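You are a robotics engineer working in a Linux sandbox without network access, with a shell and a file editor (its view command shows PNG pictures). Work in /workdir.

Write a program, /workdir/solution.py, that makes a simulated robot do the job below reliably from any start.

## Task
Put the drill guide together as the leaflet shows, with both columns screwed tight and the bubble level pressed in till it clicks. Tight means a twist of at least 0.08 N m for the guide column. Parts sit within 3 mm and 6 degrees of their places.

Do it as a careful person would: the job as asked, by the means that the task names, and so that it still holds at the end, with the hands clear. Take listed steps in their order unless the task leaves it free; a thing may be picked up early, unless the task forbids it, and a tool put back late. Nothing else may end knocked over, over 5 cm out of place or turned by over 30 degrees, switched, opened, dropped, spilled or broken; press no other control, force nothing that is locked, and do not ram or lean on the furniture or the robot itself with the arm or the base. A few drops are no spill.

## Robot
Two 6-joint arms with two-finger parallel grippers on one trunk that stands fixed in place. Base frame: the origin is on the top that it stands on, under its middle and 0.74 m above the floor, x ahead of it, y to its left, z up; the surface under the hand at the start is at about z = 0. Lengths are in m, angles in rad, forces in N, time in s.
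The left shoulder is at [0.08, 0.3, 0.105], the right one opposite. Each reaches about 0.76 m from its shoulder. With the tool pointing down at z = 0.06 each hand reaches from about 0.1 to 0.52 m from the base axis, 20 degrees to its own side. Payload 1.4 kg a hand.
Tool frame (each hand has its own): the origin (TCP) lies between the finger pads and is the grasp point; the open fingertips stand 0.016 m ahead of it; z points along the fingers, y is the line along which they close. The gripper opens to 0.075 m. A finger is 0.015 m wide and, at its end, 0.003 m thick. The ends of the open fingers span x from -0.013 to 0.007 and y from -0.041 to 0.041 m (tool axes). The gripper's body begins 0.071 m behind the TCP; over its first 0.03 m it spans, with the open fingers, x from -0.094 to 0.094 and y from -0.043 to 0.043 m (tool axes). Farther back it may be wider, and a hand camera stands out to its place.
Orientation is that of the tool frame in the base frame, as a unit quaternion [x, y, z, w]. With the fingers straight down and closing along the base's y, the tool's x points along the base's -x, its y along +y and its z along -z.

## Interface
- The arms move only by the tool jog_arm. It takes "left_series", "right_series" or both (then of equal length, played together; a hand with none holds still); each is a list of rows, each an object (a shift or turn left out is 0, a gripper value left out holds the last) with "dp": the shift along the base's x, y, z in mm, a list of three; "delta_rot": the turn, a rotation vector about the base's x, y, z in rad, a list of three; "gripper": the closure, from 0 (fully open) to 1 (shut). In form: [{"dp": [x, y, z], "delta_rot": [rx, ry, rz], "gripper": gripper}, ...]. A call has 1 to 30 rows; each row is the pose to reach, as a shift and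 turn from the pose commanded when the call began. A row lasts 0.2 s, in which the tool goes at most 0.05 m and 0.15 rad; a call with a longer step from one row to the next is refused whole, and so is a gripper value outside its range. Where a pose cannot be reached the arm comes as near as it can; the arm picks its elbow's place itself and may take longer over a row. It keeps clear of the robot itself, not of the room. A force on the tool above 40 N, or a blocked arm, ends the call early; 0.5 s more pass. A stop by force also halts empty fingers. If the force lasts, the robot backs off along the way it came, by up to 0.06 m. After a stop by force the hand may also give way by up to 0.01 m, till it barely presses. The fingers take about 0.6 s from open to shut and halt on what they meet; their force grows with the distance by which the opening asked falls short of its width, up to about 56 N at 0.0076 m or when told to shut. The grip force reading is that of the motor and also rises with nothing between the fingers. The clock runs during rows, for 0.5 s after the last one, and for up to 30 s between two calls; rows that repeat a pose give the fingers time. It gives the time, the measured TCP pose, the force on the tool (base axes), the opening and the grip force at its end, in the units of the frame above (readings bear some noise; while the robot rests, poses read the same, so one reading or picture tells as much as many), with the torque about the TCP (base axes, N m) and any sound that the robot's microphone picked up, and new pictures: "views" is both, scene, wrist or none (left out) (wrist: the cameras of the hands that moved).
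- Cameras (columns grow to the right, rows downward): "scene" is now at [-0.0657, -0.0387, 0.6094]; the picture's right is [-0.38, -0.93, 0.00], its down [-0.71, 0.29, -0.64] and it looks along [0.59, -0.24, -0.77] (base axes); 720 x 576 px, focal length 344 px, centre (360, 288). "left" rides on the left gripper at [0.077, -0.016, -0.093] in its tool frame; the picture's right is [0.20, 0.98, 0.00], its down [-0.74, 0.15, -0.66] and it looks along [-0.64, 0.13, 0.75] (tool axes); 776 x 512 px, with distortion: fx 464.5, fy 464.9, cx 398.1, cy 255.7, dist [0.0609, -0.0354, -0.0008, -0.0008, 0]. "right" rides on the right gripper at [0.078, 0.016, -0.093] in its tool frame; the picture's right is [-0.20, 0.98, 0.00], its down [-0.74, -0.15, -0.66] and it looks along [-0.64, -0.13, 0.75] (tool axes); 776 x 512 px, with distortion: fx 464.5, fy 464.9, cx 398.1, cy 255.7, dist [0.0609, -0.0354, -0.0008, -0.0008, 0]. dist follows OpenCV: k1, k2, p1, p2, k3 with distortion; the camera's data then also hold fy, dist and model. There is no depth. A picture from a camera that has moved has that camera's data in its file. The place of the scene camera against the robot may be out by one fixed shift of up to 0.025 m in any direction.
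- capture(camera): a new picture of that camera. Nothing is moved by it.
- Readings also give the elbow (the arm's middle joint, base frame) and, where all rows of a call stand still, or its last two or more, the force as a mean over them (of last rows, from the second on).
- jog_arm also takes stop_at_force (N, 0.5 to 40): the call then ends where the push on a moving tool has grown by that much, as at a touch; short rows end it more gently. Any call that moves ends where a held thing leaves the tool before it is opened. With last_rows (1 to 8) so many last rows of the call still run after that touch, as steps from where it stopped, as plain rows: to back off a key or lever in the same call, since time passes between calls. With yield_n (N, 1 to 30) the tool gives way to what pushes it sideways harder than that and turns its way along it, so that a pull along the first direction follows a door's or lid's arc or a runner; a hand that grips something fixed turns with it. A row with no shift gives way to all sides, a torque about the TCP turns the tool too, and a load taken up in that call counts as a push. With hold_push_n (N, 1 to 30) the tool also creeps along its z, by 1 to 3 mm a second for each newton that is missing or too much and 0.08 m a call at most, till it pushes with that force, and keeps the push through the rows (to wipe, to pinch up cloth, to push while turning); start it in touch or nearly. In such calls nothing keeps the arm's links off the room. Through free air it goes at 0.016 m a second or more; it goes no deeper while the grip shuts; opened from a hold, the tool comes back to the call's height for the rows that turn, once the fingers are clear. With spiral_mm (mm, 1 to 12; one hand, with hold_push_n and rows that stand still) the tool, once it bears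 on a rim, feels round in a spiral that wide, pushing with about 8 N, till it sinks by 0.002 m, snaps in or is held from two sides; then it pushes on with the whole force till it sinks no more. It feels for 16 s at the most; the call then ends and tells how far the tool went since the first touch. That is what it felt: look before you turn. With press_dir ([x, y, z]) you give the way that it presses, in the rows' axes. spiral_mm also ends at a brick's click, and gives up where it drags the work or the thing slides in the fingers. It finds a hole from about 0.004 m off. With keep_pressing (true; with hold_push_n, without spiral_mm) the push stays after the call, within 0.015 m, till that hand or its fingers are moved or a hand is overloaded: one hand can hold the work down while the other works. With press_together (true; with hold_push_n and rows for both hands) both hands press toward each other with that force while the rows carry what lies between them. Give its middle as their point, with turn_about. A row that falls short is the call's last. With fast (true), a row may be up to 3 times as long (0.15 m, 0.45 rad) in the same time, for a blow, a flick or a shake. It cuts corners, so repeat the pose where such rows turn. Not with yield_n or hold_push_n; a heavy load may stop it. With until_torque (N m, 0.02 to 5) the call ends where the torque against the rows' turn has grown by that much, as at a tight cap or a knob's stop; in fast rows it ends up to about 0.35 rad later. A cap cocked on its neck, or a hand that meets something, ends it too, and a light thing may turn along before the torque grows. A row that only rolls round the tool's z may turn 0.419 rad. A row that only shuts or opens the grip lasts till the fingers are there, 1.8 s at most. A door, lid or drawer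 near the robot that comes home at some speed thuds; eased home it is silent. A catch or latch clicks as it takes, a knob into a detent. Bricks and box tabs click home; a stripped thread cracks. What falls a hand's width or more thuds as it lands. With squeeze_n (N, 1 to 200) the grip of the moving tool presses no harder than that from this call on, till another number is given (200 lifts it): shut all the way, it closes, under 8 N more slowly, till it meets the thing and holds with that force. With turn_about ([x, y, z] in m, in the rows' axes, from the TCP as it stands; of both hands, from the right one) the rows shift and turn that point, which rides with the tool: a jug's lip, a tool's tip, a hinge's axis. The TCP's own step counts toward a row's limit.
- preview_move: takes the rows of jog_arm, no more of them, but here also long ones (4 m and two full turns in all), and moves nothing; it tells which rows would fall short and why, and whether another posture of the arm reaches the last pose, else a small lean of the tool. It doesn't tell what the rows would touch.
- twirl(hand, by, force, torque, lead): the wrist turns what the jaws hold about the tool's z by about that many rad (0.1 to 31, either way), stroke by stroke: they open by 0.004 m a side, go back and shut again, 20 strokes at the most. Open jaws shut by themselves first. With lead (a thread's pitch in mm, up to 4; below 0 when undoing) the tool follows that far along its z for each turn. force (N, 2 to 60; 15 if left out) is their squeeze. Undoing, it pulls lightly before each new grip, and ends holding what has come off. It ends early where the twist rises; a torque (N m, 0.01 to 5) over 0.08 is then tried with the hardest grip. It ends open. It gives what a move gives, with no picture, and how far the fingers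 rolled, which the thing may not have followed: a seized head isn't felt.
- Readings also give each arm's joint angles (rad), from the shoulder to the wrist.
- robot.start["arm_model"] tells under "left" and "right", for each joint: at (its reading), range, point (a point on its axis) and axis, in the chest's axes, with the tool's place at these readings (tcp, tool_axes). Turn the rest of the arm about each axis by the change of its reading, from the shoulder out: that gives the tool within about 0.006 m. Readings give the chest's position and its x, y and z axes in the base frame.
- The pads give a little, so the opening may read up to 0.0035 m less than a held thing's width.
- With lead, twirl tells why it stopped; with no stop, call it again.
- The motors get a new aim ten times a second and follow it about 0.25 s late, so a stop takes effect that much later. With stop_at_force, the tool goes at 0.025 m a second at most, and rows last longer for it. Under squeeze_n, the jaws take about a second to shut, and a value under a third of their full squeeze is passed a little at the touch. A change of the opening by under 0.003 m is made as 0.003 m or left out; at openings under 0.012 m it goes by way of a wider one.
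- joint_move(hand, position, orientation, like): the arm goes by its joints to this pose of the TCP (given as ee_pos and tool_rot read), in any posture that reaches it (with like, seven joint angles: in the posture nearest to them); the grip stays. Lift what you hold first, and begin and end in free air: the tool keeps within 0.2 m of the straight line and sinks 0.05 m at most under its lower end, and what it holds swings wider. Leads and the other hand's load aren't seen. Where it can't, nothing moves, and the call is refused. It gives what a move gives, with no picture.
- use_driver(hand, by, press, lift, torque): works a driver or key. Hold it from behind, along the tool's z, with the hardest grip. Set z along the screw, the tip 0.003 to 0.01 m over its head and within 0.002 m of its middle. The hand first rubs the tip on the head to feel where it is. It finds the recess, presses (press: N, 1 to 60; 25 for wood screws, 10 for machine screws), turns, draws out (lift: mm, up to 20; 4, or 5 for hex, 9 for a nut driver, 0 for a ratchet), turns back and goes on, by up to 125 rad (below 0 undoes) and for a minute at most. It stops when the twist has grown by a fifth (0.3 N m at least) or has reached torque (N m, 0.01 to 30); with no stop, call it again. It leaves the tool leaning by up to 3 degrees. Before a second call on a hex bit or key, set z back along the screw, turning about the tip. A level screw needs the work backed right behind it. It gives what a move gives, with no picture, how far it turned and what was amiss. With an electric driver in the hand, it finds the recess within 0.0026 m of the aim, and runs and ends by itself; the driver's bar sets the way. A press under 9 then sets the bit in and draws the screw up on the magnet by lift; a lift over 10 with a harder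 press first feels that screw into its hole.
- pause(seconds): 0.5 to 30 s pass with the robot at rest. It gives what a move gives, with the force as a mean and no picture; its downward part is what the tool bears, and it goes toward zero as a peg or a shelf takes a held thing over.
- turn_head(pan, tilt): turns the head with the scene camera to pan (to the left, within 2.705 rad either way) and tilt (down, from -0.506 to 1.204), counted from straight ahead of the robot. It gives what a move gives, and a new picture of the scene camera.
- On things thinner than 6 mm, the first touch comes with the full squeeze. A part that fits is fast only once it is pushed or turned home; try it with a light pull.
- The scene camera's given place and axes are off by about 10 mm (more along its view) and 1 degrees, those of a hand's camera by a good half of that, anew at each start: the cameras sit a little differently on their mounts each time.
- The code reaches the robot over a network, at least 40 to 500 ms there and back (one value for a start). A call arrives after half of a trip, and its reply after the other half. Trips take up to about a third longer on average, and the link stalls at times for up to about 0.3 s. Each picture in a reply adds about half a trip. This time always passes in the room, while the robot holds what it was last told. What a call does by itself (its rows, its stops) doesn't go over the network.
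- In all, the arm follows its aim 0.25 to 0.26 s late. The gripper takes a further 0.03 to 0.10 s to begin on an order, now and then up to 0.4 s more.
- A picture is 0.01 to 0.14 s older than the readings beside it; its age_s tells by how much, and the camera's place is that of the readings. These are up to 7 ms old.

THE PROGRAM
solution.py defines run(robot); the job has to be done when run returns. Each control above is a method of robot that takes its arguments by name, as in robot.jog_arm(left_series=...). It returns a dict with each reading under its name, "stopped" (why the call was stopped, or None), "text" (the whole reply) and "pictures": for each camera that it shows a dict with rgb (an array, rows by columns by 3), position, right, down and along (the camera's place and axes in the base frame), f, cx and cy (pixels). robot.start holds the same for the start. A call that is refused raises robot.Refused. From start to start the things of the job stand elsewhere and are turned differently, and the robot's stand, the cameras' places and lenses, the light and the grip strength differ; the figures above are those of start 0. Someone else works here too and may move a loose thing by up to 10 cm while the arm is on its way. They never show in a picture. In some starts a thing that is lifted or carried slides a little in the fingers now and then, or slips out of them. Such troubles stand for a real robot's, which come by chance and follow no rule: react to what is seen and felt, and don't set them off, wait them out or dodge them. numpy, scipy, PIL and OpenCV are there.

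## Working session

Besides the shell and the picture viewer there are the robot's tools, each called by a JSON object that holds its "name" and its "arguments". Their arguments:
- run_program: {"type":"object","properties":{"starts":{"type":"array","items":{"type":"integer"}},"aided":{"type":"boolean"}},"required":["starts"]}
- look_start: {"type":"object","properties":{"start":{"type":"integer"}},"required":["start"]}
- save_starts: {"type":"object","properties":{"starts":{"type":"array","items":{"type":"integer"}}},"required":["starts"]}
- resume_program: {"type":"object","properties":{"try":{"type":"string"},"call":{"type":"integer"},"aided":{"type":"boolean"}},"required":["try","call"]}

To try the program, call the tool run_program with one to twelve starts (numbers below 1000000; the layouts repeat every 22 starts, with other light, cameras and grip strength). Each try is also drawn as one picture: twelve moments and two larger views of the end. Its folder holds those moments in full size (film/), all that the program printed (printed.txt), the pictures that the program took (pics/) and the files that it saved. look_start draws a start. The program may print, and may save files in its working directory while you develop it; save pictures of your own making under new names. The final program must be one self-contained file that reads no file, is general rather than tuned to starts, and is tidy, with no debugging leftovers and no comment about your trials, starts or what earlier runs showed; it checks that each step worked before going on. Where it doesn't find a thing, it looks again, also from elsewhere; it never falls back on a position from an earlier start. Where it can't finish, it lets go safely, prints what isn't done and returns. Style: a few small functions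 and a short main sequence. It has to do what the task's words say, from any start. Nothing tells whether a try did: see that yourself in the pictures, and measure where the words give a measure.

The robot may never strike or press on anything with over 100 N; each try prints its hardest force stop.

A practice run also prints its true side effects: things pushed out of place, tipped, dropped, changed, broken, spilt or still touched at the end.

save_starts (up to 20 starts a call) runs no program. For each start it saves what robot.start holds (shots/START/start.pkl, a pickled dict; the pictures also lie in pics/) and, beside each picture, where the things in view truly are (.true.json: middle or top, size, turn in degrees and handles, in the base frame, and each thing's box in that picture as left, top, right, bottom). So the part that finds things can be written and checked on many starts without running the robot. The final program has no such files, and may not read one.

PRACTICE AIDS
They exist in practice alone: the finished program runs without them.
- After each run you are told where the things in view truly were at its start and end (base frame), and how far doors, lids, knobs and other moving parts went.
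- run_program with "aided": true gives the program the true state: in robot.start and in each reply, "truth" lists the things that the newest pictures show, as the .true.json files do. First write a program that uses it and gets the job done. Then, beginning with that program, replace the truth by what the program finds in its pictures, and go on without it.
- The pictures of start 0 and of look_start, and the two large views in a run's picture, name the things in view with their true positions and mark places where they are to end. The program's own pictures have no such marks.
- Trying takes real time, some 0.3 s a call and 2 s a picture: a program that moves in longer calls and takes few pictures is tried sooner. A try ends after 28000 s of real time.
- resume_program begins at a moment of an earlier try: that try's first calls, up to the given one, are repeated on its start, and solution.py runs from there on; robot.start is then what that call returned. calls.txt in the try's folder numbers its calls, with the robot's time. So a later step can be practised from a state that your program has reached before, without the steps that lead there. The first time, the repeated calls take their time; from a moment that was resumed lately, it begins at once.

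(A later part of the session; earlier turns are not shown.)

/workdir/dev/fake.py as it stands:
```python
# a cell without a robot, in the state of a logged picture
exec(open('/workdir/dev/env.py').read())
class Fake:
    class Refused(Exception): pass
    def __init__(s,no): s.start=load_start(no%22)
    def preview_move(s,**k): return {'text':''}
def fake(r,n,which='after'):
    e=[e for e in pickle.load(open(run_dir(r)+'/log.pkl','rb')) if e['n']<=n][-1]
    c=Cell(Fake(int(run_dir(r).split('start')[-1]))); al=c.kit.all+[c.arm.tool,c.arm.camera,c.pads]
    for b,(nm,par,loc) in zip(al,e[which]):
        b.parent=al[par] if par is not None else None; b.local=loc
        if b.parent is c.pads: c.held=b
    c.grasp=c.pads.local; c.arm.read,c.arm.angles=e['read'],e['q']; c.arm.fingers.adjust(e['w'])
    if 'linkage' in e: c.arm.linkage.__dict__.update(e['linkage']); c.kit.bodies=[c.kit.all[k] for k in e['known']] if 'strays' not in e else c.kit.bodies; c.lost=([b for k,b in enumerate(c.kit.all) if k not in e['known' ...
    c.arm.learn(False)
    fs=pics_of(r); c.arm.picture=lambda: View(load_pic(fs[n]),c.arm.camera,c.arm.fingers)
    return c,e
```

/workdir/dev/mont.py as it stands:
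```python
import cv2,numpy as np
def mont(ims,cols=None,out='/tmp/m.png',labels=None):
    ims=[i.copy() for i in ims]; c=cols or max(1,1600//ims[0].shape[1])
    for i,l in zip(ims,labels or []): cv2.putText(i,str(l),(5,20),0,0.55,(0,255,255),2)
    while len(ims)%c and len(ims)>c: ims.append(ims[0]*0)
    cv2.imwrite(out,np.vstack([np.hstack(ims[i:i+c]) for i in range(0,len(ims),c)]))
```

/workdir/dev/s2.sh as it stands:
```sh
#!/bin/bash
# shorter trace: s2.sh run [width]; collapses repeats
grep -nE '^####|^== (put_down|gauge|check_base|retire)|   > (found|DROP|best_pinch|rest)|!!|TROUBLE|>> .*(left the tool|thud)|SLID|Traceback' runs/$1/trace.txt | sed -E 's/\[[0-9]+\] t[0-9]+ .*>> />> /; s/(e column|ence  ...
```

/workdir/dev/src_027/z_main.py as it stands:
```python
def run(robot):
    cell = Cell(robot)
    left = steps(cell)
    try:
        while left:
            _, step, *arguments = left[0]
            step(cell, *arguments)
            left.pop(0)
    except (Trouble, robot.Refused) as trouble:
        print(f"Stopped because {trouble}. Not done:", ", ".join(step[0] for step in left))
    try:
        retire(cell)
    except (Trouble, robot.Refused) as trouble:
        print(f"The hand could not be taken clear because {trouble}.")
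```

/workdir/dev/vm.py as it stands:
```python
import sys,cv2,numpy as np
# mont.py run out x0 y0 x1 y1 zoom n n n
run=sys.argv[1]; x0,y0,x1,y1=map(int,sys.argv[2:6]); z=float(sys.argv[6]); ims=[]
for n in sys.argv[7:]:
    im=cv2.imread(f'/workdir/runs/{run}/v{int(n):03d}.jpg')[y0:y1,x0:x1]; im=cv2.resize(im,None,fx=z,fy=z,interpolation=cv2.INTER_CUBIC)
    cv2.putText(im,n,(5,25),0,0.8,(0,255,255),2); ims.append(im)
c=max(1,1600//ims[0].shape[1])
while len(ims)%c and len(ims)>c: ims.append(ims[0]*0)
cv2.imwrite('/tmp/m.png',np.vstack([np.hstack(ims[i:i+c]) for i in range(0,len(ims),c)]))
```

```bash
cd /workdir; for s in 36 35; do echo "---- $s"; dev/s2.sh 028_start$s 190; done
```

```text
---- 36
1:#### step finding the kit
14:#### step fence pin
36: >> heard: thud
37: >> heard: thud
38: > DROP mid[ 323. -178. 84.] t0 dir-2 w 0.0
148: > found mid[ 292. -205. 7.] t2 dir154 TRUE cpu 142
150:== check_base
156: > best_pinch at 31 az 4 lean 25 tool tilt 23 cpu 11.8
165: !! pick the hand was held up on its way to the pin
274: > found mid[ 292. -205. 25.] t26 dir-164 TRUE cpu 140
276:== check_base
287: !! pick the pin is not where it should be
390: !! find the pin was not found
493: > found mid[ 290. -206. 30.] t27 dir-159 TRUE cpu 125
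495:== check_base
506: !! pick the pin is not where it should be
622: > found mid[ 292. -205. 26.] t26 dir-162 TRUE cpu 163
624:== check_base
635: !! pick the pin is not where it should be
636:TROUBLE the pin is not where it should be
637:== retire
642:#### step fence pin
664: > DROP mid[ 246. -207. 98.] t0 dir140 w 0.0
680: > found mid[ 247. -208. 33.] t3 dir149 TRUE [ 246. -212. 33.] y3.0 t0 cpu 21
745:#### step col
767: >> stopped in row 3 (right hand): the held thing left the tool; the commanded pose is now the measured one
769: > DROP mid[253. -78. 168.] t2 dir-118 w 0.0
789: > found mid[251. -80. 85.] t0 dir-81 TRUE [177. -88. 87.] y3.0 t0 | [252. -84. 87.] y4.0 t0 cpu 44
845:#### step col
868: > DROP mid[176. -83. 168.] t1 dir-139 w 14.9
872: held [-226.2 33.3 -0.7] t 1 SLID [177. -89. 87.] y2.0 t1 | [ 452. -108. 122.] y-12.0 t0
893: > found mid[176. -85. 85.] t0 dir11 TRUE [177. -88. 87.] y1.0 t0 | [ 452. -108. 122.] y-12.0 t0 cpu 46
895:== check_base
925: held [-47.8 -0.1 73.9] t 1 SLID [ 357. -113. 159.] y3.0 t1 | [ 452. -108. 122.] y-12.0 t0
954:== retire
---- 35
1:#### step finding the kit
14:#### step fence pin
36: > DROP mid[ 284. -180. 98.] t0 dir65 w 0.0
52: > found mid[ 284. -180. 33.] t4 dir53 TRUE [ 247. -193. 33.] y-1.0 t0 | [ 293. -194. 33.] y-20.0 t0 cpu 14
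74: held [-117.1 -85.2 43.5] t 8 SLID [ 247. -193. 33.] y-1.0 t0 | [ 292. -194. 84.] y-22.0 t3
169: !! leave_seated the pin is not where it should be
185: > found mid[446. 11. 6.] t91 dir-135 TRUE [ 247. -193. 33.] y-1.0 t0 | [441. 6. 6.] y139.0 t90 cpu 13
188: !! best_pinch the hand has no room at the pin
204: > found mid[446. 11. 6.] t91 dir-135 TRUE [ 247. -193. 33.] y-1.0 t0 | [441. 6. 6.] y139.0 t90 cpu 15
207: !! best_pinch the hand has no room at the pin
223: > found mid[446. 11. 6.] t91 dir-135 TRUE [ 247. -193. 33.] y-1.0 t0 | [441. 6. 6.] y139.0 t90 cpu 13
226: !! best_pinch the hand has no room at the pin
242: > found mid[446. 11. 6.] t91 dir-136 TRUE [ 247. -193. 33.] y-1.0 t0 | [441. 6. 6.] y139.0 t90 cpu 13
245: !! best_pinch the hand has no room at the pin
246:TROUBLE the hand has no room at the pin
247:== retire
252:#### step fence pin
276: > DROP mid[ 255. -152. 115.] t1 dir-111 w 0.0
303: > found mid[ 212. -185. 18.] t89 dir-99 TRUE [ 222. -205. 18.] y-5.0 t90 | [441. 6. 6.] y139.0 t90 cpu 26
307: > best_pinch at 31 az 81 lean 40 tool tilt 49 cpu 7.5
321:== put_down pin
322: > rest 1.0 mid[ 360. -216. 33.] t0 dir-57
401:#### step col
427: > DROP mid[263. -74. 151.] t1 dir-97 w 0.0
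447: > found mid[262. -49. 85.] t0 dir39 TRUE [187. -65. 87.] y-1.0 t0 | [261. -66. 87.] y2.0 t0 cpu 43
503:#### step col
527: > DROP mid[188. -42. 138.] t0 dir-105 w 15.4
531: held [-225.2 34.9 0.2] t 1 SLID [186. -65. 87.] y1.0 t0 | [ 459. -103. 122.] y-11.0 t0
552: > found mid[187. -43. 85.] t0 dir28 TRUE [186. -65. 87.] y1.0 t0 | [ 459. -103. 122.] y-11.0 t0 cpu 35
604:== retire
```

```bash
cd /workdir; sed -n 56,68p runs/028_start37/trace.txt | cut -c1-330; echo; sed -n 116,143p runs/028_start37/trace.txt | cut -c1-300; echo; sed -n 285,296p runs/028_start31/trace.txt | cut -c1-330
```

```text
   > best_grasp none
  [36] preview_move every row is in reach
   > best_pinch at 31 az 29 lean 47 tool tilt 44 cpu 5.4
== pick pin
  [37] t69 n2 dp[0 0 0] dr[0. 0. 0.] g0.68  -> [ 348.5 -182.3  120.2] F[-0.7  0.4 -0.3] M[ 0.03  0.03 -0.02] w25.2 gf0.0
   route [array([ 321., -186.,   70.])] cpu 0.1
  [38] t72 n13 dp[-29.4  -4.8 -47.1] dr[ 44.1 -14.6 -60.3]  -> [ 319.3 -186.4   72. ] F[0.3 1.1 1.5] M[-0.01  0.    0.  ] w25.2 gf0.1
  pic15 pick tcp[ 320.  -185.    68.7] off[ 0.7  1.4 -3.3] fix[-1.2 -0.1 -0.5] boar118/0.86 base195/0.67 pin77/0.66 pin15/0.80 leve94/0.69 spri73/0.78 carr104/0.92 stan59/0.80 spin127/0.68
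  [40] t75 n3 dp[  1.3  -0.9 -21.5] dr[ 0.5 -0.3 -0.7] stop_at_force=25 -> [ 320.4 -187.9   51.3] F[-0.5 -0.2  0.9] M[-0.04  0.    0.02] w25.2 gf0.0
  pic16 pick tcp[ 321.  -186.7   48.2] off[ 0.6  1.2 -3.1] fix[-0.  -0.2  0.1] boar136/0.85 base126/0.64 pin71/0.59 pin44/0.73 leve94/0.56 spri69/0.83 carr47/0.98 stan47/0.96 spin124/0.71
  [42] t77 n3 dp[  0.6   0.8 -23. ] dr[ 0.1  0.  -0.1] stop_at_force=25 -> [ 325.1 -185.2   32.9] F[-2.  -2.1  7.5] M[-0.11  0.02 -0.02] w25.2 gf0.1
   !! pick the hand was held up on its way to the pin
== recover pin [24 36]

   > best_pinch at 31 az 29 lean 55 tool tilt 35 cpu 7.3
== pick pin
  [71] t161 n2 dp[0 0 0] dr[0. 0. 0.] g0.68  -> [ 348.7 -180.7  119.7] F[-0.1 -0.6 -0.8] M[0.01 0.01 0.02] w25.5 gf0.0
   route [array([ 321., -184.,   72.])] cpu 0.1
  [72] t164 n12 dp[-28.4  -3.8 -44.9] dr[ 31.9 -18.7 -58.2]  -> [ 319.7 -185.9   75.3] F[1.2 0.9 0.8] M[ 0.01  0.03 -0.02] w25.5 gf0.1
  pic27 pick tcp[ 320.4 -185.3   72. ] off[ 0.7  0.6 -3.3] fix[-0.4  0.1 -0. ] boar106/0.94 base241/0.80 pin84/0.73 leve94/0.80 spri87/0.83 carr50/1.00 stan59/0.88 spin134/0.71
  [74] t166 n3 dp[  1.9   1.4 -23.7] dr[ 0.2 -0.3 -0.5] stop_at_force=25 -> [ 321.1 -184.6   52. ] F[ 0.1 -0.9  1.3] M[0.01 0.03 0.04] w25.5 gf0.1
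  pic28 pick tcp[ 322.3 -184.9   49.1] off[ 1.2 -0.3 -2.9] fix[ 0.8 -0.8  0.4] boar121/0.93 base147/0.60 pin77/0.64 pin33/0.76 leve94/0.67 spri81/0.77 stan58/0.72 spin126/0.76
  [76] t169 n3 dp[  0.1   1.  -23. ] dr[ 0.2 -0.  -0.1] stop_at_force=25 -> [ 322.8 -183.2   31.5] F[-2.5 -1.8  5.5] M[0.02 0.08 0.02] w25.5 gf0.0
  pic29 pick tcp[ 323.7 -183.6   28.8] off[ 0.9 -0.4 -2.7] fix[-0.1 -0.1 -0. ] boar135/0.81 base86/0.74 pin70/0.50 pin36/0.78 leve69/0.61 spri31/0.87 stan35/0.91 spin112/0.75
  [78] t171 n4 dp[0 0 0] dr[0. 0. 0.] g1.00 squeeze_n=30 -> [ 323.3 -182.1   31.5] F[-2.9 -1.1  2.7] M[0.03 0.03 0.02] w10.9 gf28.0
  pic30 pick tcp[ 324.4 -182.4   28.7] off[ 1.1 -0.3 -2.8] fix[ 0.2  0.1 -0. ] boar135/0.75 base17/0.59 pin16/0.94 pin41/0.83 leve94/0.72 spri38/0.92 carr41/1.00 spin47/0.70
      pin [-49.  -51.9   5.9] r[ 112.2   28.6 -110.5] ence pin [ 239. -206.   33.] y0.0 t0 | ence pin [ 334. -178.   18.] y-61.0 t90
  [80] t173 n4 dp[-0.3 -0.1 30.2] dr[0. 0. 0.]  -> [ 321.3 -183.7   58.6] F[-0.2 -0.8 -2.7] M[-0.01  0.    0.04] w10.9 gf28.1
== put_down pin
   > rest -0.33 mid[ 346. -235.   33.] t0 dir-49
== carry_over pin [ -60. -122.]
== lift pin
  [81] t176 n2 dp[ 0. -0. -0.] dr[0. 0. 0.]  -> [ 321.3 -183.7   58.7] F[ 0.2  0.  -1. ] M[ 0.03 -0.03  0.01] w10.9 gf28.5
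  pic31 lift tcp[ 322.3 -183.8   55.5] off[ 1.  -0.1 -3.2] fix[-0.4  0.1 -0.3] boar117/0.98 base100/0.68 pin24/0.79 leve94/0.70 spri95/0.87 carr90/0.97 stan10/0.80 spin60/0.65 pin24/0.62
     held [-50.4 -54.5  32.2] t 90  ence pin [ 239. -206.   33.] y0.0 t0 | ence pin [ 332. -180.   45.] y-64.0 t91
   !! lift the pin did not come up
== recover pin [24 36]
     REFIT pads [-0.  -0.  -0.  -0.1 -0.  -0.1] [24.    0.67] [24.    0.79]
  pic32 recover tcp[ 322.3 -183.8   55.5] off[ 1.  -0.1 -3.2] fix[0.  0.  0.1] boar117/0.97 base100/0.67 pin23/0.87 leve94/0.70 spri95/0.85 carr90/0.97 stan10/0.70 spin60/0.62 pin24/0.79
     held [-50.3 -54.4  32.3] t 90 SLID ence pin [ 239. -206.   33.] y0.0 t0 | ence pin [ 332. -180.   45.] y-64.0 t91
== touch_down
  [84] t180 n4 dp[  0.1   0.  -11.1] dr[0. 0. 0.] stop_at_force=8 -> [ 321.4 -183.4   47.9] F[ 0.1 -0.8  1.3] M[-0.01  0.    0.02] w10.9 gf29.0

   > best_grasp none
  [175] preview_move right hand would fall short: row 1 (row 1: joint 4 at its end (1 is at the shoulder); short by 0.046 m and 2.321 rad; another posture of the arm reaches the last pose)
   > best_pinch at 105 az -60 lean 55 tool tilt 35 cpu 7.1
== pick column
  [176] t402 n2 dp[0 0 0] dr[0. 0. 0.] g0.63  -> [ 372.2 -210.5  117.2] F[-0.5 -0.3 -0.4] M[ 0.   -0.03  0.03] w28.1 gf0.1
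   route [array([ 313., -215.,   84.]), array([ 330., -172.,   72.])] cpu 0.3
  [177] t407 n21 dp[-49.4  -7.4 -26.7] dr[  -3.8   39.4 -128.5]  -> [ 323.6 -217.9   91.4] F[2.9 0.  0.3] M[-0.04  0.   -0.01] w28.1 gf0.1
  [178] t409 n7 dp[ 16.9  41.7 -11.5] dr[ -3.2  24.7 -30.9]  -> [ 339.9 -177.    80.4] F[-0.4 -1.   0. ] M[-0.01  0.01  0.  ] w28.1 gf0.1
  pic71 pick tcp[ 331.  -174.8   73.6] off[-8.9  2.2 -6.8] fix[ 1.4 -1.7  0.9] boar191/0.86 base187/0.82 bush40/0.93 colu162/0.94 spri81/0.93 spri29/0.86
  [180] t411 n4 dp[ -2.    2.6 -24.3] dr[0.  1.5 0.7] stop_at_force=25 -> [ 337.9 -174.    61.2] F[ 1.2 -4.1  6.3] M[-0.05 -0.08 -0.03] w28.1 gf0.1
   !! pick the hand was held up on its way to the column
== recover column [48  0]
```

```bash
cd /workdir; sed -n 52,170p runs/028_start35/trace.txt | grep -v '^  pic' | cut -c1-230
```

```text
   > found mid[ 284. -180.   33.] t4 dir53 TRUE ence pin [ 247. -193.   33.] y-1.0 t0 | ence pin [ 293. -194.   33.] y-20.0 t0 cpu 14
  [36] preview_move every row is in reach
   > best_grasp at 33 az 73 lean 15 tool tilt 11 cpu 1.3
== pick pin
  [37] t68 n2 dp[0 0 0] dr[0. 0. 0.] g0.68  -> [ 303.8 -189.5  121.4] F[-0.2  1.2 -0.3] M[ 0.    0.   -0.01] w24.0 gf0.0
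   route [array([ 284., -181.,   96.])] cpu 0.0
  [38] t70 n4 dp[-16.5   0.2 -21.3] dr[ 11.7   0.7 -15.6]  -> [ 287.7 -190.    99.7] F[ 1.6  1.  -0.2] M[0.   0.02 0.04] w24.0 gf0.1
  [40] t72 n3 dp[  0.7  -0.4 -23. ] dr[ 0.2  0.9 -0.8] stop_at_force=25 -> [ 288.6 -189.5   77.3] F[-0.5 -0.3  0.4] M[-0.03 -0.01  0.01] w24.0 gf0.0
  [42] t75 n3 dp[ -0.8  -0.1 -22.8] dr[-0.1  0.5 -0.1] stop_at_force=25 -> [ 286.8 -190.5   54.2] F[-1.2  0.1 -0.5] M[-0.05  0.02  0.02] w24.0 gf0.0
  [44] t78 n4 dp[0 0 0] dr[0. 0. 0.] g1.00 squeeze_n=30 -> [ 288.1 -189.5   53.6] F[-1.2 -0.4 -0.7] M[0.04 0.02 0.09] w10.9 gf25.9
      pin [-118.   -93.3   -0. ] r[-1.5  5.  57.5] ence pin [ 247. -193.   33.] y-1.0 t0 | ence pin [ 293. -194.   33.] y-21.0 t2
  [46] t80 n4 dp[-0.3 -0.2 30.1] dr[0. 0. 0.]  -> [ 287.3 -190.2   83.9] F[ 0.2  1.3 -1.7] M[-0.01 -0.02  0.01] w10.9 gf26.1
== carry_over pin [24 36]
== lift pin
  [47] t82 n3 dp[-0.2 -0.1 20. ] dr[ 0.  0. -0.]  -> [ 286.4 -189.6  104.7] F[ 0.7 -0.1 -0.6] M[-0.01 -0.03 -0.01] w10.9 gf25.5
     REFIT pads [ -0.   -0.4  -0.4   0.7 -12.   -0. ] [40.    0.52] [43.    0.91]
     held [-117.1  -85.2   43.5] t 8 SLID ence pin [ 247. -193.   33.] y-1.0 t0 | ence pin [ 292. -194.   84.] y-22.0 t3
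  [49] t85 n2 dp[-0.1 -0.  10. ] dr[0. 0. 0.]  -> [ 286.5 -189.8  116.1] F[-1.9 -1.1 -1.4] M[0.01 0.   0.03] w10.9 gf26.6
     held [-117.1  -85.2   54.8] t 8  ence pin [ 247. -193.   33.] y-1.0 t0 | ence pin [ 292. -194.   95.] y-22.0 t2
      yaw 0.21 46.0
   route [array([398., -70., 130.]), array([433., -65., 106.])] cpu 0.2
  [51] t89 n8 dp[107.2 119.8  17.6] dr[ -3.5   1.3 -19. ]  -> [393.8 -70.5 133. ] F[-2.6 -2.3 -1.5] M[ 0.04 -0.03  0.02] w10.9 gf26.2
  [52] t90 n3 dp[ 34.9   6.2 -24.7] dr[-3.5  1.4  7.9]  -> [434.1 -60.6 107.7] F[-5.3 -3.1 -4. ] M[ 0.16 -0.16 -0.01] w10.9 gf26.5
     held [31.1 38.6 47. ] t 2  ence pin [ 247. -193.   33.] y-1.0 t0 | ence pin [440. -67.  87.] y-32.0 t6
== insert pin [24 36]
  [54] t92 n3 dp[ -6.   -1.4 -14.2] dr[-1.1  1.4 -0.2]  -> [422.5 -65.9  92.2] F[3.5 2.3 0.3] M[ 0.02 -0.01  0.01] w10.9 gf26.3
     held [17.4 29.2 31.6] t 2  ence pin [ 247. -193.   33.] y-1.0 t0 | ence pin [428. -76.  72.] y-33.0 t10
  [56] t94 n2 dp[3.6 4.2 1.3] dr[ 0.7 -1.4 -0.1]  -> [426.4 -61.4  94.3] F[-2.  -1.1 -1.3] M[0.   0.   0.02] w10.9 gf25.7
     held [21.9 33.2 33.6] t 2  ence pin [ 247. -193.   33.] y-1.0 t0 | ence pin [432. -71.  74.] y-32.0 t9
  [58] t96 n2 dp[ 1.   1.1 -0.1] dr[ 0.9 -0.7 -0.1]  -> [425.9 -60.9  94. ] F[3.1 1.9 0.7] M[-0.01  0.03 -0.01] w10.9 gf25.4
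     held [22.  34.1 32.8] t 1  ence pin [ 247. -193.   33.] y-1.0 t0 | ence pin [432. -70.  74.] y-33.0 t8
  [60] t98 n2 dp[1.3 0.9 0.4] dr[ 0.4 -0.2  0.1]  -> [428.7 -59.6  95.5] F[-3.7 -2.  -2.2] M[ 0.01  0.   -0.04] w10.9 gf26.3
     held [24.7 37.  35. ] t 1  ence pin [ 247. -193.   33.] y-1.0 t0 | ence pin [435. -68.  76.] y-33.0 t7
  [62] t100 n2 dp[-0.3 -0.6 -1.4] dr[-0.1  0.3  0. ]  -> [428.5 -59.6  94.2] F[ 0.  -0.1 -0.7] M[-0.02  0.03  0.01] w10.9 gf26.1
     held [23.8 37.7 33.4] t 0  ence pin [ 247. -193.   33.] y-1.0 t0 | ence pin [434. -68.  74.] y-33.0 t7
  [64] t102 n2 dp[ 0.2 -1.  -0.2] dr[-0.2  0.1  0. ]  -> [427.9 -60.4  93.2] F[3.4 1.7 0.5] M[0.03 0.01 0.02] w10.9 gf25.7
     held [22.8 37.1 32.2] t 0  ence pin [ 247. -193.   33.] y-1.0 t0 | ence pin [433. -68.  73.] y-33.0 t7
  [66] t104 n4 dp[ 1.1 -0.9 -8. ] dr[-0.2 -0.2  0. ] stop_at_force=12 -> [429.9 -61.2  86.1] F[ 1.1  1.1 -0.4] M[-0.01  0.    0.02] w10.9 gf25.9
     held [25.6 36.2 25.6] t 0  ence pin [ 247. -193.   33.] y-1.0 t0 | ence pin [435. -69.  66.] y-33.0 t7
  [68] t107 n4 dp[ -1.4  -0.  -11.1] dr[-0.1  0.2  0.2] stop_at_force=12 -> [428.  -61.7  82.6] F[-3.  -2.1 -0.5] M[0.03 0.01 0.04] w10.9 gf26.0 >> stopped in row 4 (right hand): the force on the tool changed by as much as was ask
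     held [24.3 35.2 22.1] t 1  ence pin [ 247. -193.   33.] y-1.0 t0 | ence pin [434. -70.  63.] y-33.0 t7
  [70] t109 n6 dp[-0.1 -0.  23.9] dr[-0. -0. -0.]  -> [428.9 -61.7 105. ] F[-1.9 -1.6 -0.9] M[ 0.05 -0.01  0.03] w10.9 gf26.1
     held [25.1 35.5 44.3] t 1  ence pin [ 247. -193.   33.] y-1.0 t0 | ence pin [435. -70.  85.] y-33.0 t7
  [72] t112 n3 dp[ -0.5   0.9 -11.3] dr[-0.5  0.8  0.1]  -> [427.8 -61.4  94.6] F[0.5 1.8 0.2] M[-0.04  0.01  0.04] w10.9 gf25.8
     held [23.4 34.8 34. ] t 0  ence pin [ 247. -193.   33.] y-1.0 t0 | ence pin [433. -70.  75.] y-33.0 t8
  [74] t114 n2 dp[ 0.3  0.8 -0.6] dr[ 0.1 -0.2  0. ]  -> [428.5 -60.7  94.6] F[0.2 0.3 1. ] M[ 0.    0.02 -0.01] w10.9 gf26.4
     held [24.3 35.4 34.1] t 0  ence pin [ 247. -193.   33.] y-1.0 t0 | ence pin [434. -70.  75.] y-33.0 t8
  [76] t116 n2 dp[-0.3  0.3 -0.7] dr[ 0.1 -0.1  0. ]  -> [427.6 -60.4  93.3] F[1.9 2.6 0.1] M[-0.02  0.   -0.02] w10.9 gf26.0
     held [23.5 34.9 32.6] t 0  ence pin [ 247. -193.   33.] y-1.0 t0 | ence pin [434. -70.  73.] y-33.0 t8
  [78] t117 n2 dp[0.1 0.6 0.5] dr[ 0.2 -0.2  0. ]  -> [428.  -60.2  93.3] F[3.8 1.8 0.4] M[-0.04  0.01 -0.01] w10.9 gf25.9
     held [23.7 35.7 32.4] t 0  ence pin [ 247. -193.   33.] y-1.0 t0 | ence pin [434. -69.  73.] y-33.0 t8
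  [80] t120 n4 dp[ 0.   0.3 -8. ] dr[ 0.  -0.3  0. ] stop_at_force=12 -> [428.4 -59.1  85.1] F[2.8 1.8 0.5] M[0.01 0.03 0.01] w10.9 gf26.4
     held [24.6 36.9 24.2] t 0  ence pin [ 247. -193.   33.] y-1.0 t0 | ence pin [435. -68.  65.] y-33.0 t7
  [82] t122 n4 dp[-0.6 -0.8 -9.7] dr[-0.1  0.1 -0. ] stop_at_force=12 -> [427.5 -59.6  81.2] F[ 3.   2.6 10.4] M[-0.08  0.1   0.  ] w10.9 gf26.2
     held [24.6 36.9 22. ] t 1  ence pin [ 247. -193.   33.] y-1.0 t0 | ence pin [434. -69.  63.] y-33.0 t7
  [84] t124 n4 dp[-0.   0.  17.5] dr[0. 0. 0.]  -> [428.1 -59.9  93.3] F[-2.  -0.8 -0.5] M[ 0.05 -0.01  0.02] w10.9 gf26.3
     held [24.4 36.7 32.6] t 0  ence pin [ 247. -193.   33.] y-1.0 t0 | ence pin [434. -69.  73.] y-33.0 t7
  [86] t126 n2 dp[-0.1  0.8 -7.7] dr[-0.3  0.4 -0. ]  -> [426.8 -58.8  85.8] F[0.9 0.7 1.6] M[-0.03  0.   -0.01] w10.9 gf25.7
     held [23.5 36.7 25.3] t 0  ence pin [ 247. -193.   33.] y-1.0 t0 | ence pin [433. -69.  66.] y-33.0 t8
  [88] t128 n2 dp[ 0.3  0.4 -0.2] dr[-0.  0. -0.]  -> [427.1 -58.2  85. ] F[-1.9 -1.7 -0.1] M[ 0.03 -0.02  0.01] w10.9 gf26.3
     held [23.7 37.3 24.6] t 0  ence pin [ 247. -193.   33.] y-1.0 t0 | ence pin [434. -68.  65.] y-33.0 t8
  [90] t130 n4 dp[  0.2   0.1 -10.1] dr[-0.1  0.  -0.1] stop_at_force=12 -> [427.4 -58.2  82.3] F[-0.1 -0.6  1.2] M[-0.01  0.06  0.06] w10.9 gf26.1 >> stopped in row 4 (right hand): the force on the tool changed by as much as was 
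     held [24.5 38.  21.9] t 1  ence pin [ 247. -193.   33.] y-1.0 t0 | ence pin [434. -67.  63.] y-33.0 t7
  [92] t133 n4 dp[ 0.1 -0.  16. ] dr[-0. -0. -0.]  -> [428.5 -57.5  97. ] F[-2.4 -2.2 -1.6] M[0.06 0.   0.02] w10.9 gf25.9
     held [25.3 38.3 36.4] t 1  ence pin [ 247. -193.   33.] y-1.0 t0 | ence pin [435. -67.  77.] y-33.0 t7
  [94] t135 n3 dp[ -0.7  -3.5 -11.6] dr[-0.2  0.7 -0.1]  -> [426.4 -61.9  84.3] F[3.6 2.4 0.6] M[ 0.04  0.02 -0.01] w10.9 gf26.3
     held [21.6 35.7 23.5] t 0  ence pin [ 247. -193.   33.] y-1.0 t0 | ence pin [432. -70.  64.] y-33.0 t8
  [96] t137 n2 dp[ 1.4 -0.7  1. ] dr[-0.1 -0.3 -0.1]  -> [428.6 -61.6  87.3] F[-0.1  0.6 -0.8] M[-0.02 -0.02 -0.01] w10.9 gf26.5
     held [23.9 35.5 26.9] t 0  ence pin [ 247. -193.   33.] y-1.0 t0 | ence pin [434. -70.  68.] y-33.0 t8
  [98] t139 n2 dp[ 0.1 -0.7 -1.3] dr[ 0.1  0.1 -0. ]  -> [428.  -62.9  84.8] F[5.9 3.8 2.2] M[-0.04 -0.03  0.01] w10.9 gf26.4
     held [23.2 34.2 23.4] t 0  ence pin [ 247. -193.   33.] y-1.0 t0 | ence pin [433. -71.  64.] y-33.0 t8
  [100] t141 n2 dp[0.6 0.3 1. ] dr[ 0. -0.  0.]  -> [428.7 -62.8  85.9] F[-0.6 -1.1 -1.9] M[0.05 0.01 0.  ] w10.9 gf26.7
     held [24.3 34.8 25.3] t 0  ence pin [ 247. -193.   33.] y-1.0 t0 | ence pin [434. -71.  66.] y-33.0 t8
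  [102] t144 n4 dp[ -0.2  -0.1 -10.9] dr[0.  0.1 0.1] stop_at_force=12 -> [428.3 -62.7  82.6] F[5.  4.7 7.2] M[ 0.03  0.07 -0.04] w10.9 gf25.9 >> stopped in row 4 (right hand): the force on the tool changed by as much as was asked
     held [24.2 34.6 22. ] t 1  ence pin [ 247. -193.   33.] y-1.0 t0 | ence pin [434. -71.  63.] y-33.0 t7
== leave_seated pin [24 36]
== let_go pin base
  [104] t146 n2 dp[0 0 0] dr[0. 0. 0.] g0.68  -> [427.7 -63.   81.5] F[1.7 0.7 0.1] M[-0.01  0.05  0.02] w24.0 gf0.0
  [105] t147 n4 dp[ -7.1 -16.   18. ] dr[-0. -0.  0.]  -> [421.3 -77.9  98.7] F[2.7 2.3 1.1] M[ 0.01  0.01 -0.01] w24.0 gf0.0
      pin [24.  36.  15.9] r[ 0.  -0.  45.8] ence pin [ 247. -193.   33.] y-1.0 t0 | ence pin [441.   6.   6.] y139.0 t90
  [107] t149 n4 dp[ -7.1 -16.   18. ] dr[-0.1 -0.1 -0. ]  -> [413.9 -94.8 116.4] F[3.4 2.9 0.2] M[-0.02  0.01 -0.02] w24.0 gf0.1
      pin [24.  36.  15.9] r[ 0.1  0.  45.8] ence pin [ 247. -193.   33.] y-1.0 t0 | ence pin [441.   6.   6.] y139.0 t90
   !! leave_seated the pin is not where it should be
== recover pin [24 36]
```

```bash
cd /workdir; sed -n 40,76p runs/028_start35/trace.txt | grep '^  pic' | cut -c1-200; python dev/vm.py 028_start35 150 0 650 400 1.05 14 15 16 17 18 19; cp /tmp/m.png /tmp/m1.png; python dev/vm.py 028_start37 0 0 776 512 1 15 16 28 29; cp /tmp/m.png /tmp/m2.png;  python dev/vm.py 028_start31 0 0 776 512 1 70 71 72 73
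```

```text
  pic11 find tcp[ 298.3 -191.3  121.4] off[-3.3  8.5 -2. ] fix[0.6 0.1 0.4] boar231/0.81 base228/0.83 bush72/0.96 pin54/0.81 colu38/0.84 spri74/1.00 spri84/0.99 carr92/1.00 stan47/1.00
  pic12 find tcp[ 284.  -191.1  121.3] off[-7.   8.3 -1.3] fix[-0.5  0.1  0.2] boar105/0.88 base240/0.85 pin23/0.87 leve58/1.00 colu43/0.91 spri104/0.98 spri22/0.91 carr132/0.99 stan29/1.00
  pic13 find tcp[ 301.3 -181.9  119.3] off[-2.   7.3 -2.4] fix[ 0.7 -1.2 -0.5] boar242/0.90 base277/0.77 bush72/0.92 pin55/0.78 colu46/1.00 spri104/1.00 spri63/0.98 carr15/1.00 stan15/1.00
  pic14 find tcp[ 301.2 -181.9  119.3] off[-2.1  7.3 -2.4] fix[-0.1  0.  -0. ] boar237/0.93 base276/0.78 bush72/0.94 pin55/0.78 pin55/0.78 colu46/1.00 spri104/1.00 spri63/1.00 carr15/1.00 stan15/1.00
  pic15 pick tcp[ 283.9 -180.5   95.5] off[-3.8  9.5 -4.2] fix[-0.3  1.2  0.1] boar174/0.85 base233/0.81 bush30/1.00 pin54/0.74 pin55/0.85 colu37/0.95 colu69/1.00 spri65/1.00 spri104/0.97 carr74/1.00 
  pic16 pick tcp[ 285.1 -180.5   73.1] off[-3.5  9.  -4.2] fix[ 0.6 -0.4 -0.1] boar183/0.87 base185/0.72 bush37/1.00 pin54/0.76 pin55/0.89 colu21/1.00 colu37/1.00 spri18/1.00 spri104/0.97 carr59/1.00 
  pic17 pick tcp[ 283.  -181.2   50.5] off[-3.8  9.3 -3.7] fix[0.1 0.3 0.2] boar166/0.86 base133/0.70 bush27/0.96 pin54/0.83 pin55/0.89 colu19/0.95 spri10/0.90 spri97/0.93 carr34/0.97 stan17/1.00
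  pic18 pick tcp[ 284.7 -181.5   49.7] off[-3.4  8.  -3.9] fix[ 0.4 -1.2 -0.1] boar172/0.86 base131/0.73 bush24/0.96 pin10/1.00 pin55/0.89 colu47/0.98 colu17/0.82 spri13/1.00 spri90/0.93 carr41/1.00 s
  pic19 lift tcp[ 283.  -181.3  100.6] off[-3.4  8.3 -4.1] fix[-0.4 -0.  -0.1] boar177/0.82 base222/0.82 bush20/1.00 pin55/0.85 colu98/0.94 colu74/0.97 spri49/1.00 spri104/0.98 carr89/1.00 stan60/0.98
  pic20 lift tcp[ 282.9 -181.3  111.8] off[-3.6  8.5 -4.3] fix[-0.3  0.2 -0.1] boar166/0.80 base239/0.82 bush11/1.00 pin55/0.84 colu110/0.95 colu88/0.99 spri62/1.00 spri104/0.97 carr96/1.00 stan103/0.
```

View /tmp/m1.png

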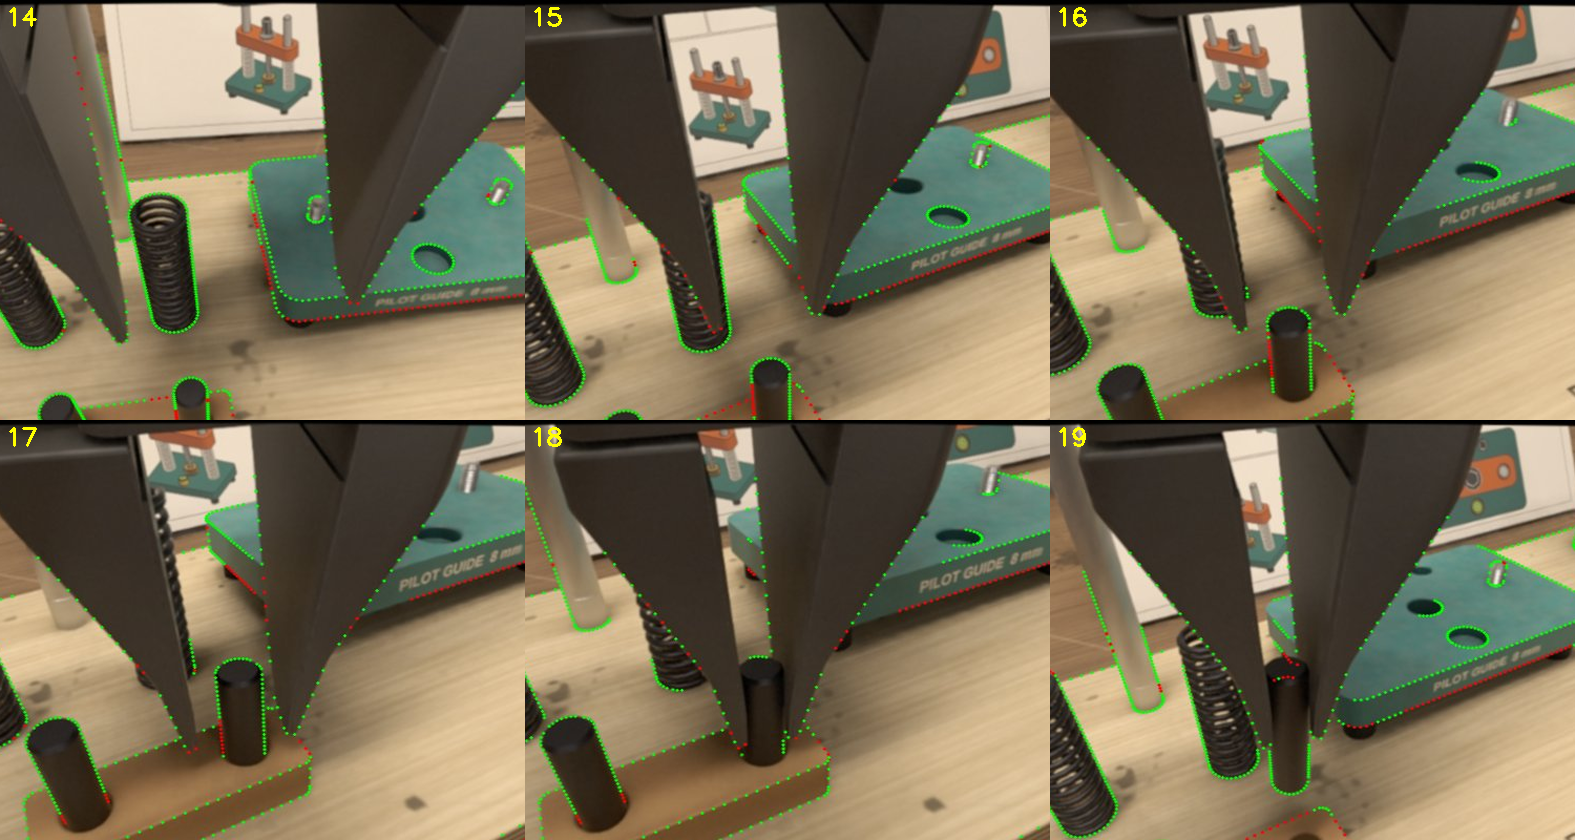

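View /tmp/m2.png

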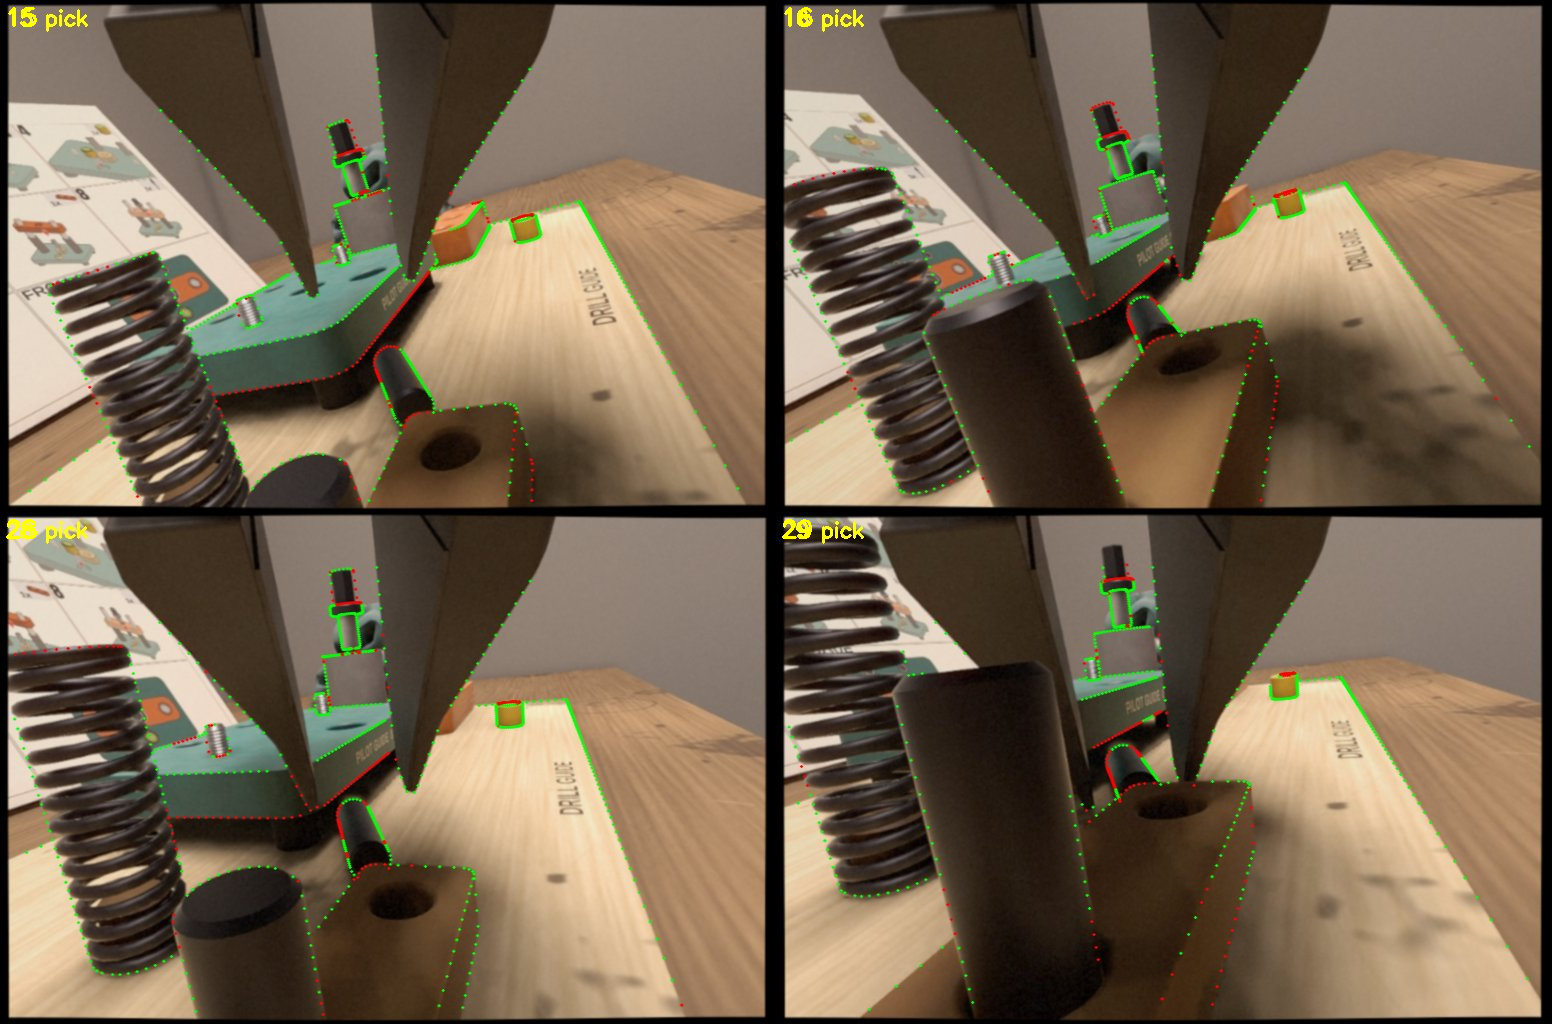

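View /tmp/m.png

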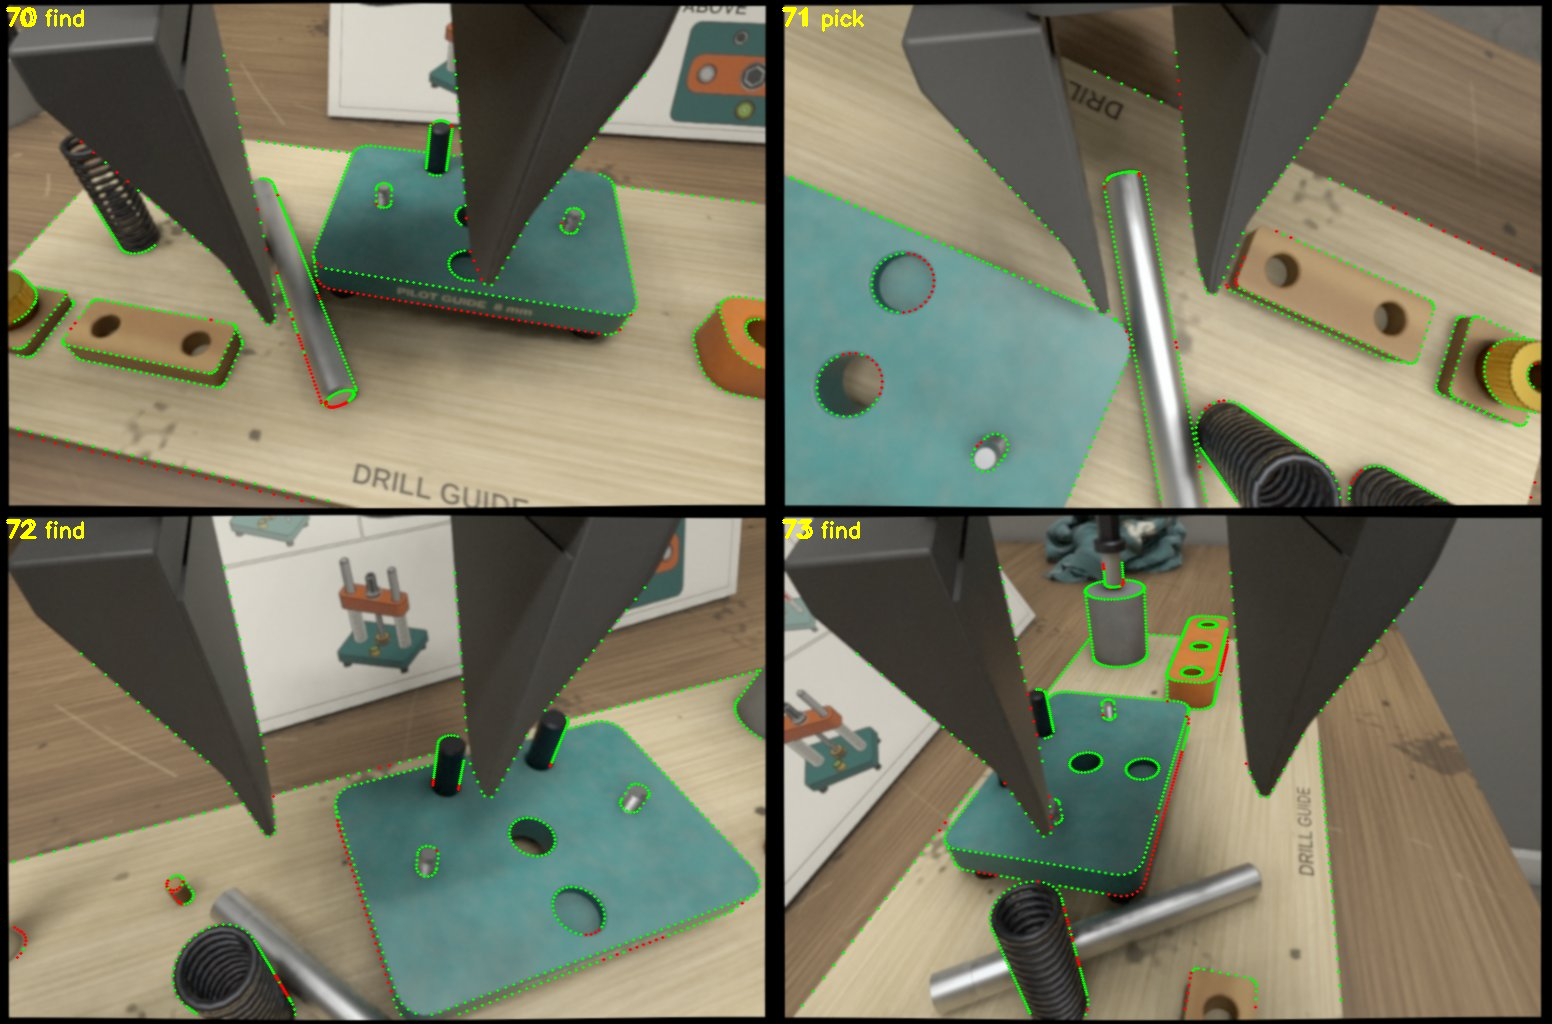

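```bash
cd /workdir; cat /tmp/k6.py; cat dev/env.py; cat /tmp/k8.py | head -40
```

```text
exec(open('/workdir/dev/fake.py').read())
import time
r,n=sys.argv[1],int(sys.argv[2])
c,e=fake(r,n); part=[b for b in c.kit.all if b.stray and b.name==sys.argv[3]][0]; c.lost=None
print(fmt(inverse(c.kit.base.world)@part.world), c.arm.linkage.points[0])
for order,grip in enumerate(side_grips(part)):
    for lean in (25,40,47,55,70,90):
        here,way=max(approaches(c,part,grip,lean),key=first,default=(-9,None))
        if here>-0.9:
            g=inverse(part.world)@way[2]; radius,height=np.array(part.size)/MM; out=[]
            for x,y,floor in FREE_SPOTS[:2+(height<30)]:
                best=(-9,0)
                for turn in range(-180,180,15):
                    seat=Seat(np.array([x,y]),floor,floor,floor,rotation(turn*DEG*UP)@unspun(g)); down=seated(c,seat,floor)@g
                    if down[2,2]<-.4: best=max(best,(round(c.ease([raised(down,HOVER),down,backed(down,25),backed(down,50)],opening(part),[part]),2),turn))
                out.append(best)
            print(grip.point,lean,round(here,2),out)
import glob,pickle,numpy as np,sys
exec(''.join(open(f).read() for f in sorted(glob.glob('/workdir/src/[a-z]_*.py')) if not f.endswith('z_main.py')))
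np.set_printoptions(linewidth=220,suppress=True,precision=2)
def load_start(n): return pickle.load(open(f'/workdir/shots/{n}/start.pkl','rb'))
import json,os,copy
sys.path.insert(0,'/workdir/dev'); from mont import mont
exec(open('/workdir/dev/dbg.py').read())
def run_dir(r): return sorted(glob.glob(f'/workdir/runs/{r}*'),key=len)[0]
def pics_of(r): return sorted(glob.glob(run_dir(r)+'/pics/*_right.json'),key=lambda f:int(os.path.basename(f).split('_')[0]))
def load_pic(f):
    p=json.load(open(f)); p['rgb']=cv2.imread(f[:-5]+'.png')[:,:,::-1].copy(); return p
def replay(r,n,which='after',f=None):
    "kit, tool, view for logged picture n of run r"
    e=[e for e in pickle.load(open(run_dir(r)+'/log.pkl','rb')) if e['n']==n][-1]
    kit=Kit(); tool=Body('tool'); cam=Body('camera',tool); fing=Fingers('fingers',tool); fing.adjust(e['w'])
    al=kit.bodies+[tool,cam,Body('pads',tool)]
    for b,(nm,par,loc) in zip(al,e[which]): b.parent=al[par] if par is not None else None; b.local=loc
    fs=pics_of(r); first=min(x['n'] for x in pickle.load(open(run_dir(r)+'/log.pkl','rb')))
    return kit,tool,View(load_pic(fs[n if first<4 else n-first+(len(fs)>0 and fs[0].endswith('000_right.json'))]),cam,fing),e
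def crop(view,bodies,others,P,size=140,z=4,plain=False):
    im=overlay(view,[] if plain else bodies,others,z); u=(view.project(carry(inverse(view.camera.world),P))+.5)*z
    u=np.array([im.shape[1],im.shape[0]])-u; h=size*z//2
    return cv2.getRectSubPix(im,(2*h,2*h),tuple(map(float,u)))
# offline: find on recorded pictures (travel returns the recorded next picture), then grasp choices
exec(open('/workdir/dev/fake.py').read())
import time
def replay_find(r,n0):
    c,e=fake(r,n0); part=c.lost; N=[n0-1]
    def travel(goal):
        N[0]+=1; c2,_=fake(r,N[0]); c.arm.tool.local=c2.arm.tool.local; c.arm.angles=c2.arm.angles; c.arm.read=c2.arm.read; c.arm.fingers.adjust(c2.arm.fingers.width)
        print('  glance',np.round(goal[:3,3]*1000),'pic',N[0]); return View(load_pic(pics_of(r)[N[0]]),c.arm.camera,c.arm.fingers)
    c.travel=travel; c.last_sure=part.middle; t=time.time()
    o,fr=search(c,part,[part.world],part.middle*(1,1,0)+.025*UP,80,[]); part.attach(c.kit.board,standard(part,fr)); part.stray=True; c.lost=None
    print(r,part.name,round(o,2),np.round(part.middle*1000),np.round(part.world[:3,2],2),round(time.time()-t)); return c,part
c,p=replay_find('027_start26',229)
t=time.time(); print(best_grasp(c,p,Seat(STUDS[0],STUD_TOP,36,36))); g,w=best_pinch(c,p); print(g.point,np.arccos(-w[2][2,2])/DEG,best_rest(c,p,w[2]),time.time()-t)
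c,e=fake('027_start29',69); p=[b for b in c.kit.all if b.stray][0]; c.lost=None
for lo in (False,True):
    c.laid_out=lo; g,w=best_pinch(c,p); print(g.point,np.arccos(-w[2][2,2])/DEG,best_rest(c,p,w[2])[0])
c,e=fake('027_start31',97); p=[b for b in c.kit.all if b.stray and b.name=='column'][0]; c.lost=None
g,w=best_grasp(c,p,Seat(STUDS[0],STUD_TOP,36,36)); c.arm.fingers.adjust(opening(p)); print(g.point,len(c.route(p.world@w[0])))
c,e=fake('027_start32',155); v=c.look(True); print(aloft(c,c.held,v),v.tally([c.held]))
c,e=fake('027_start32',154); v=c.look(True); print(aloft(c,c.held,v),v.tally([c.held]))
```

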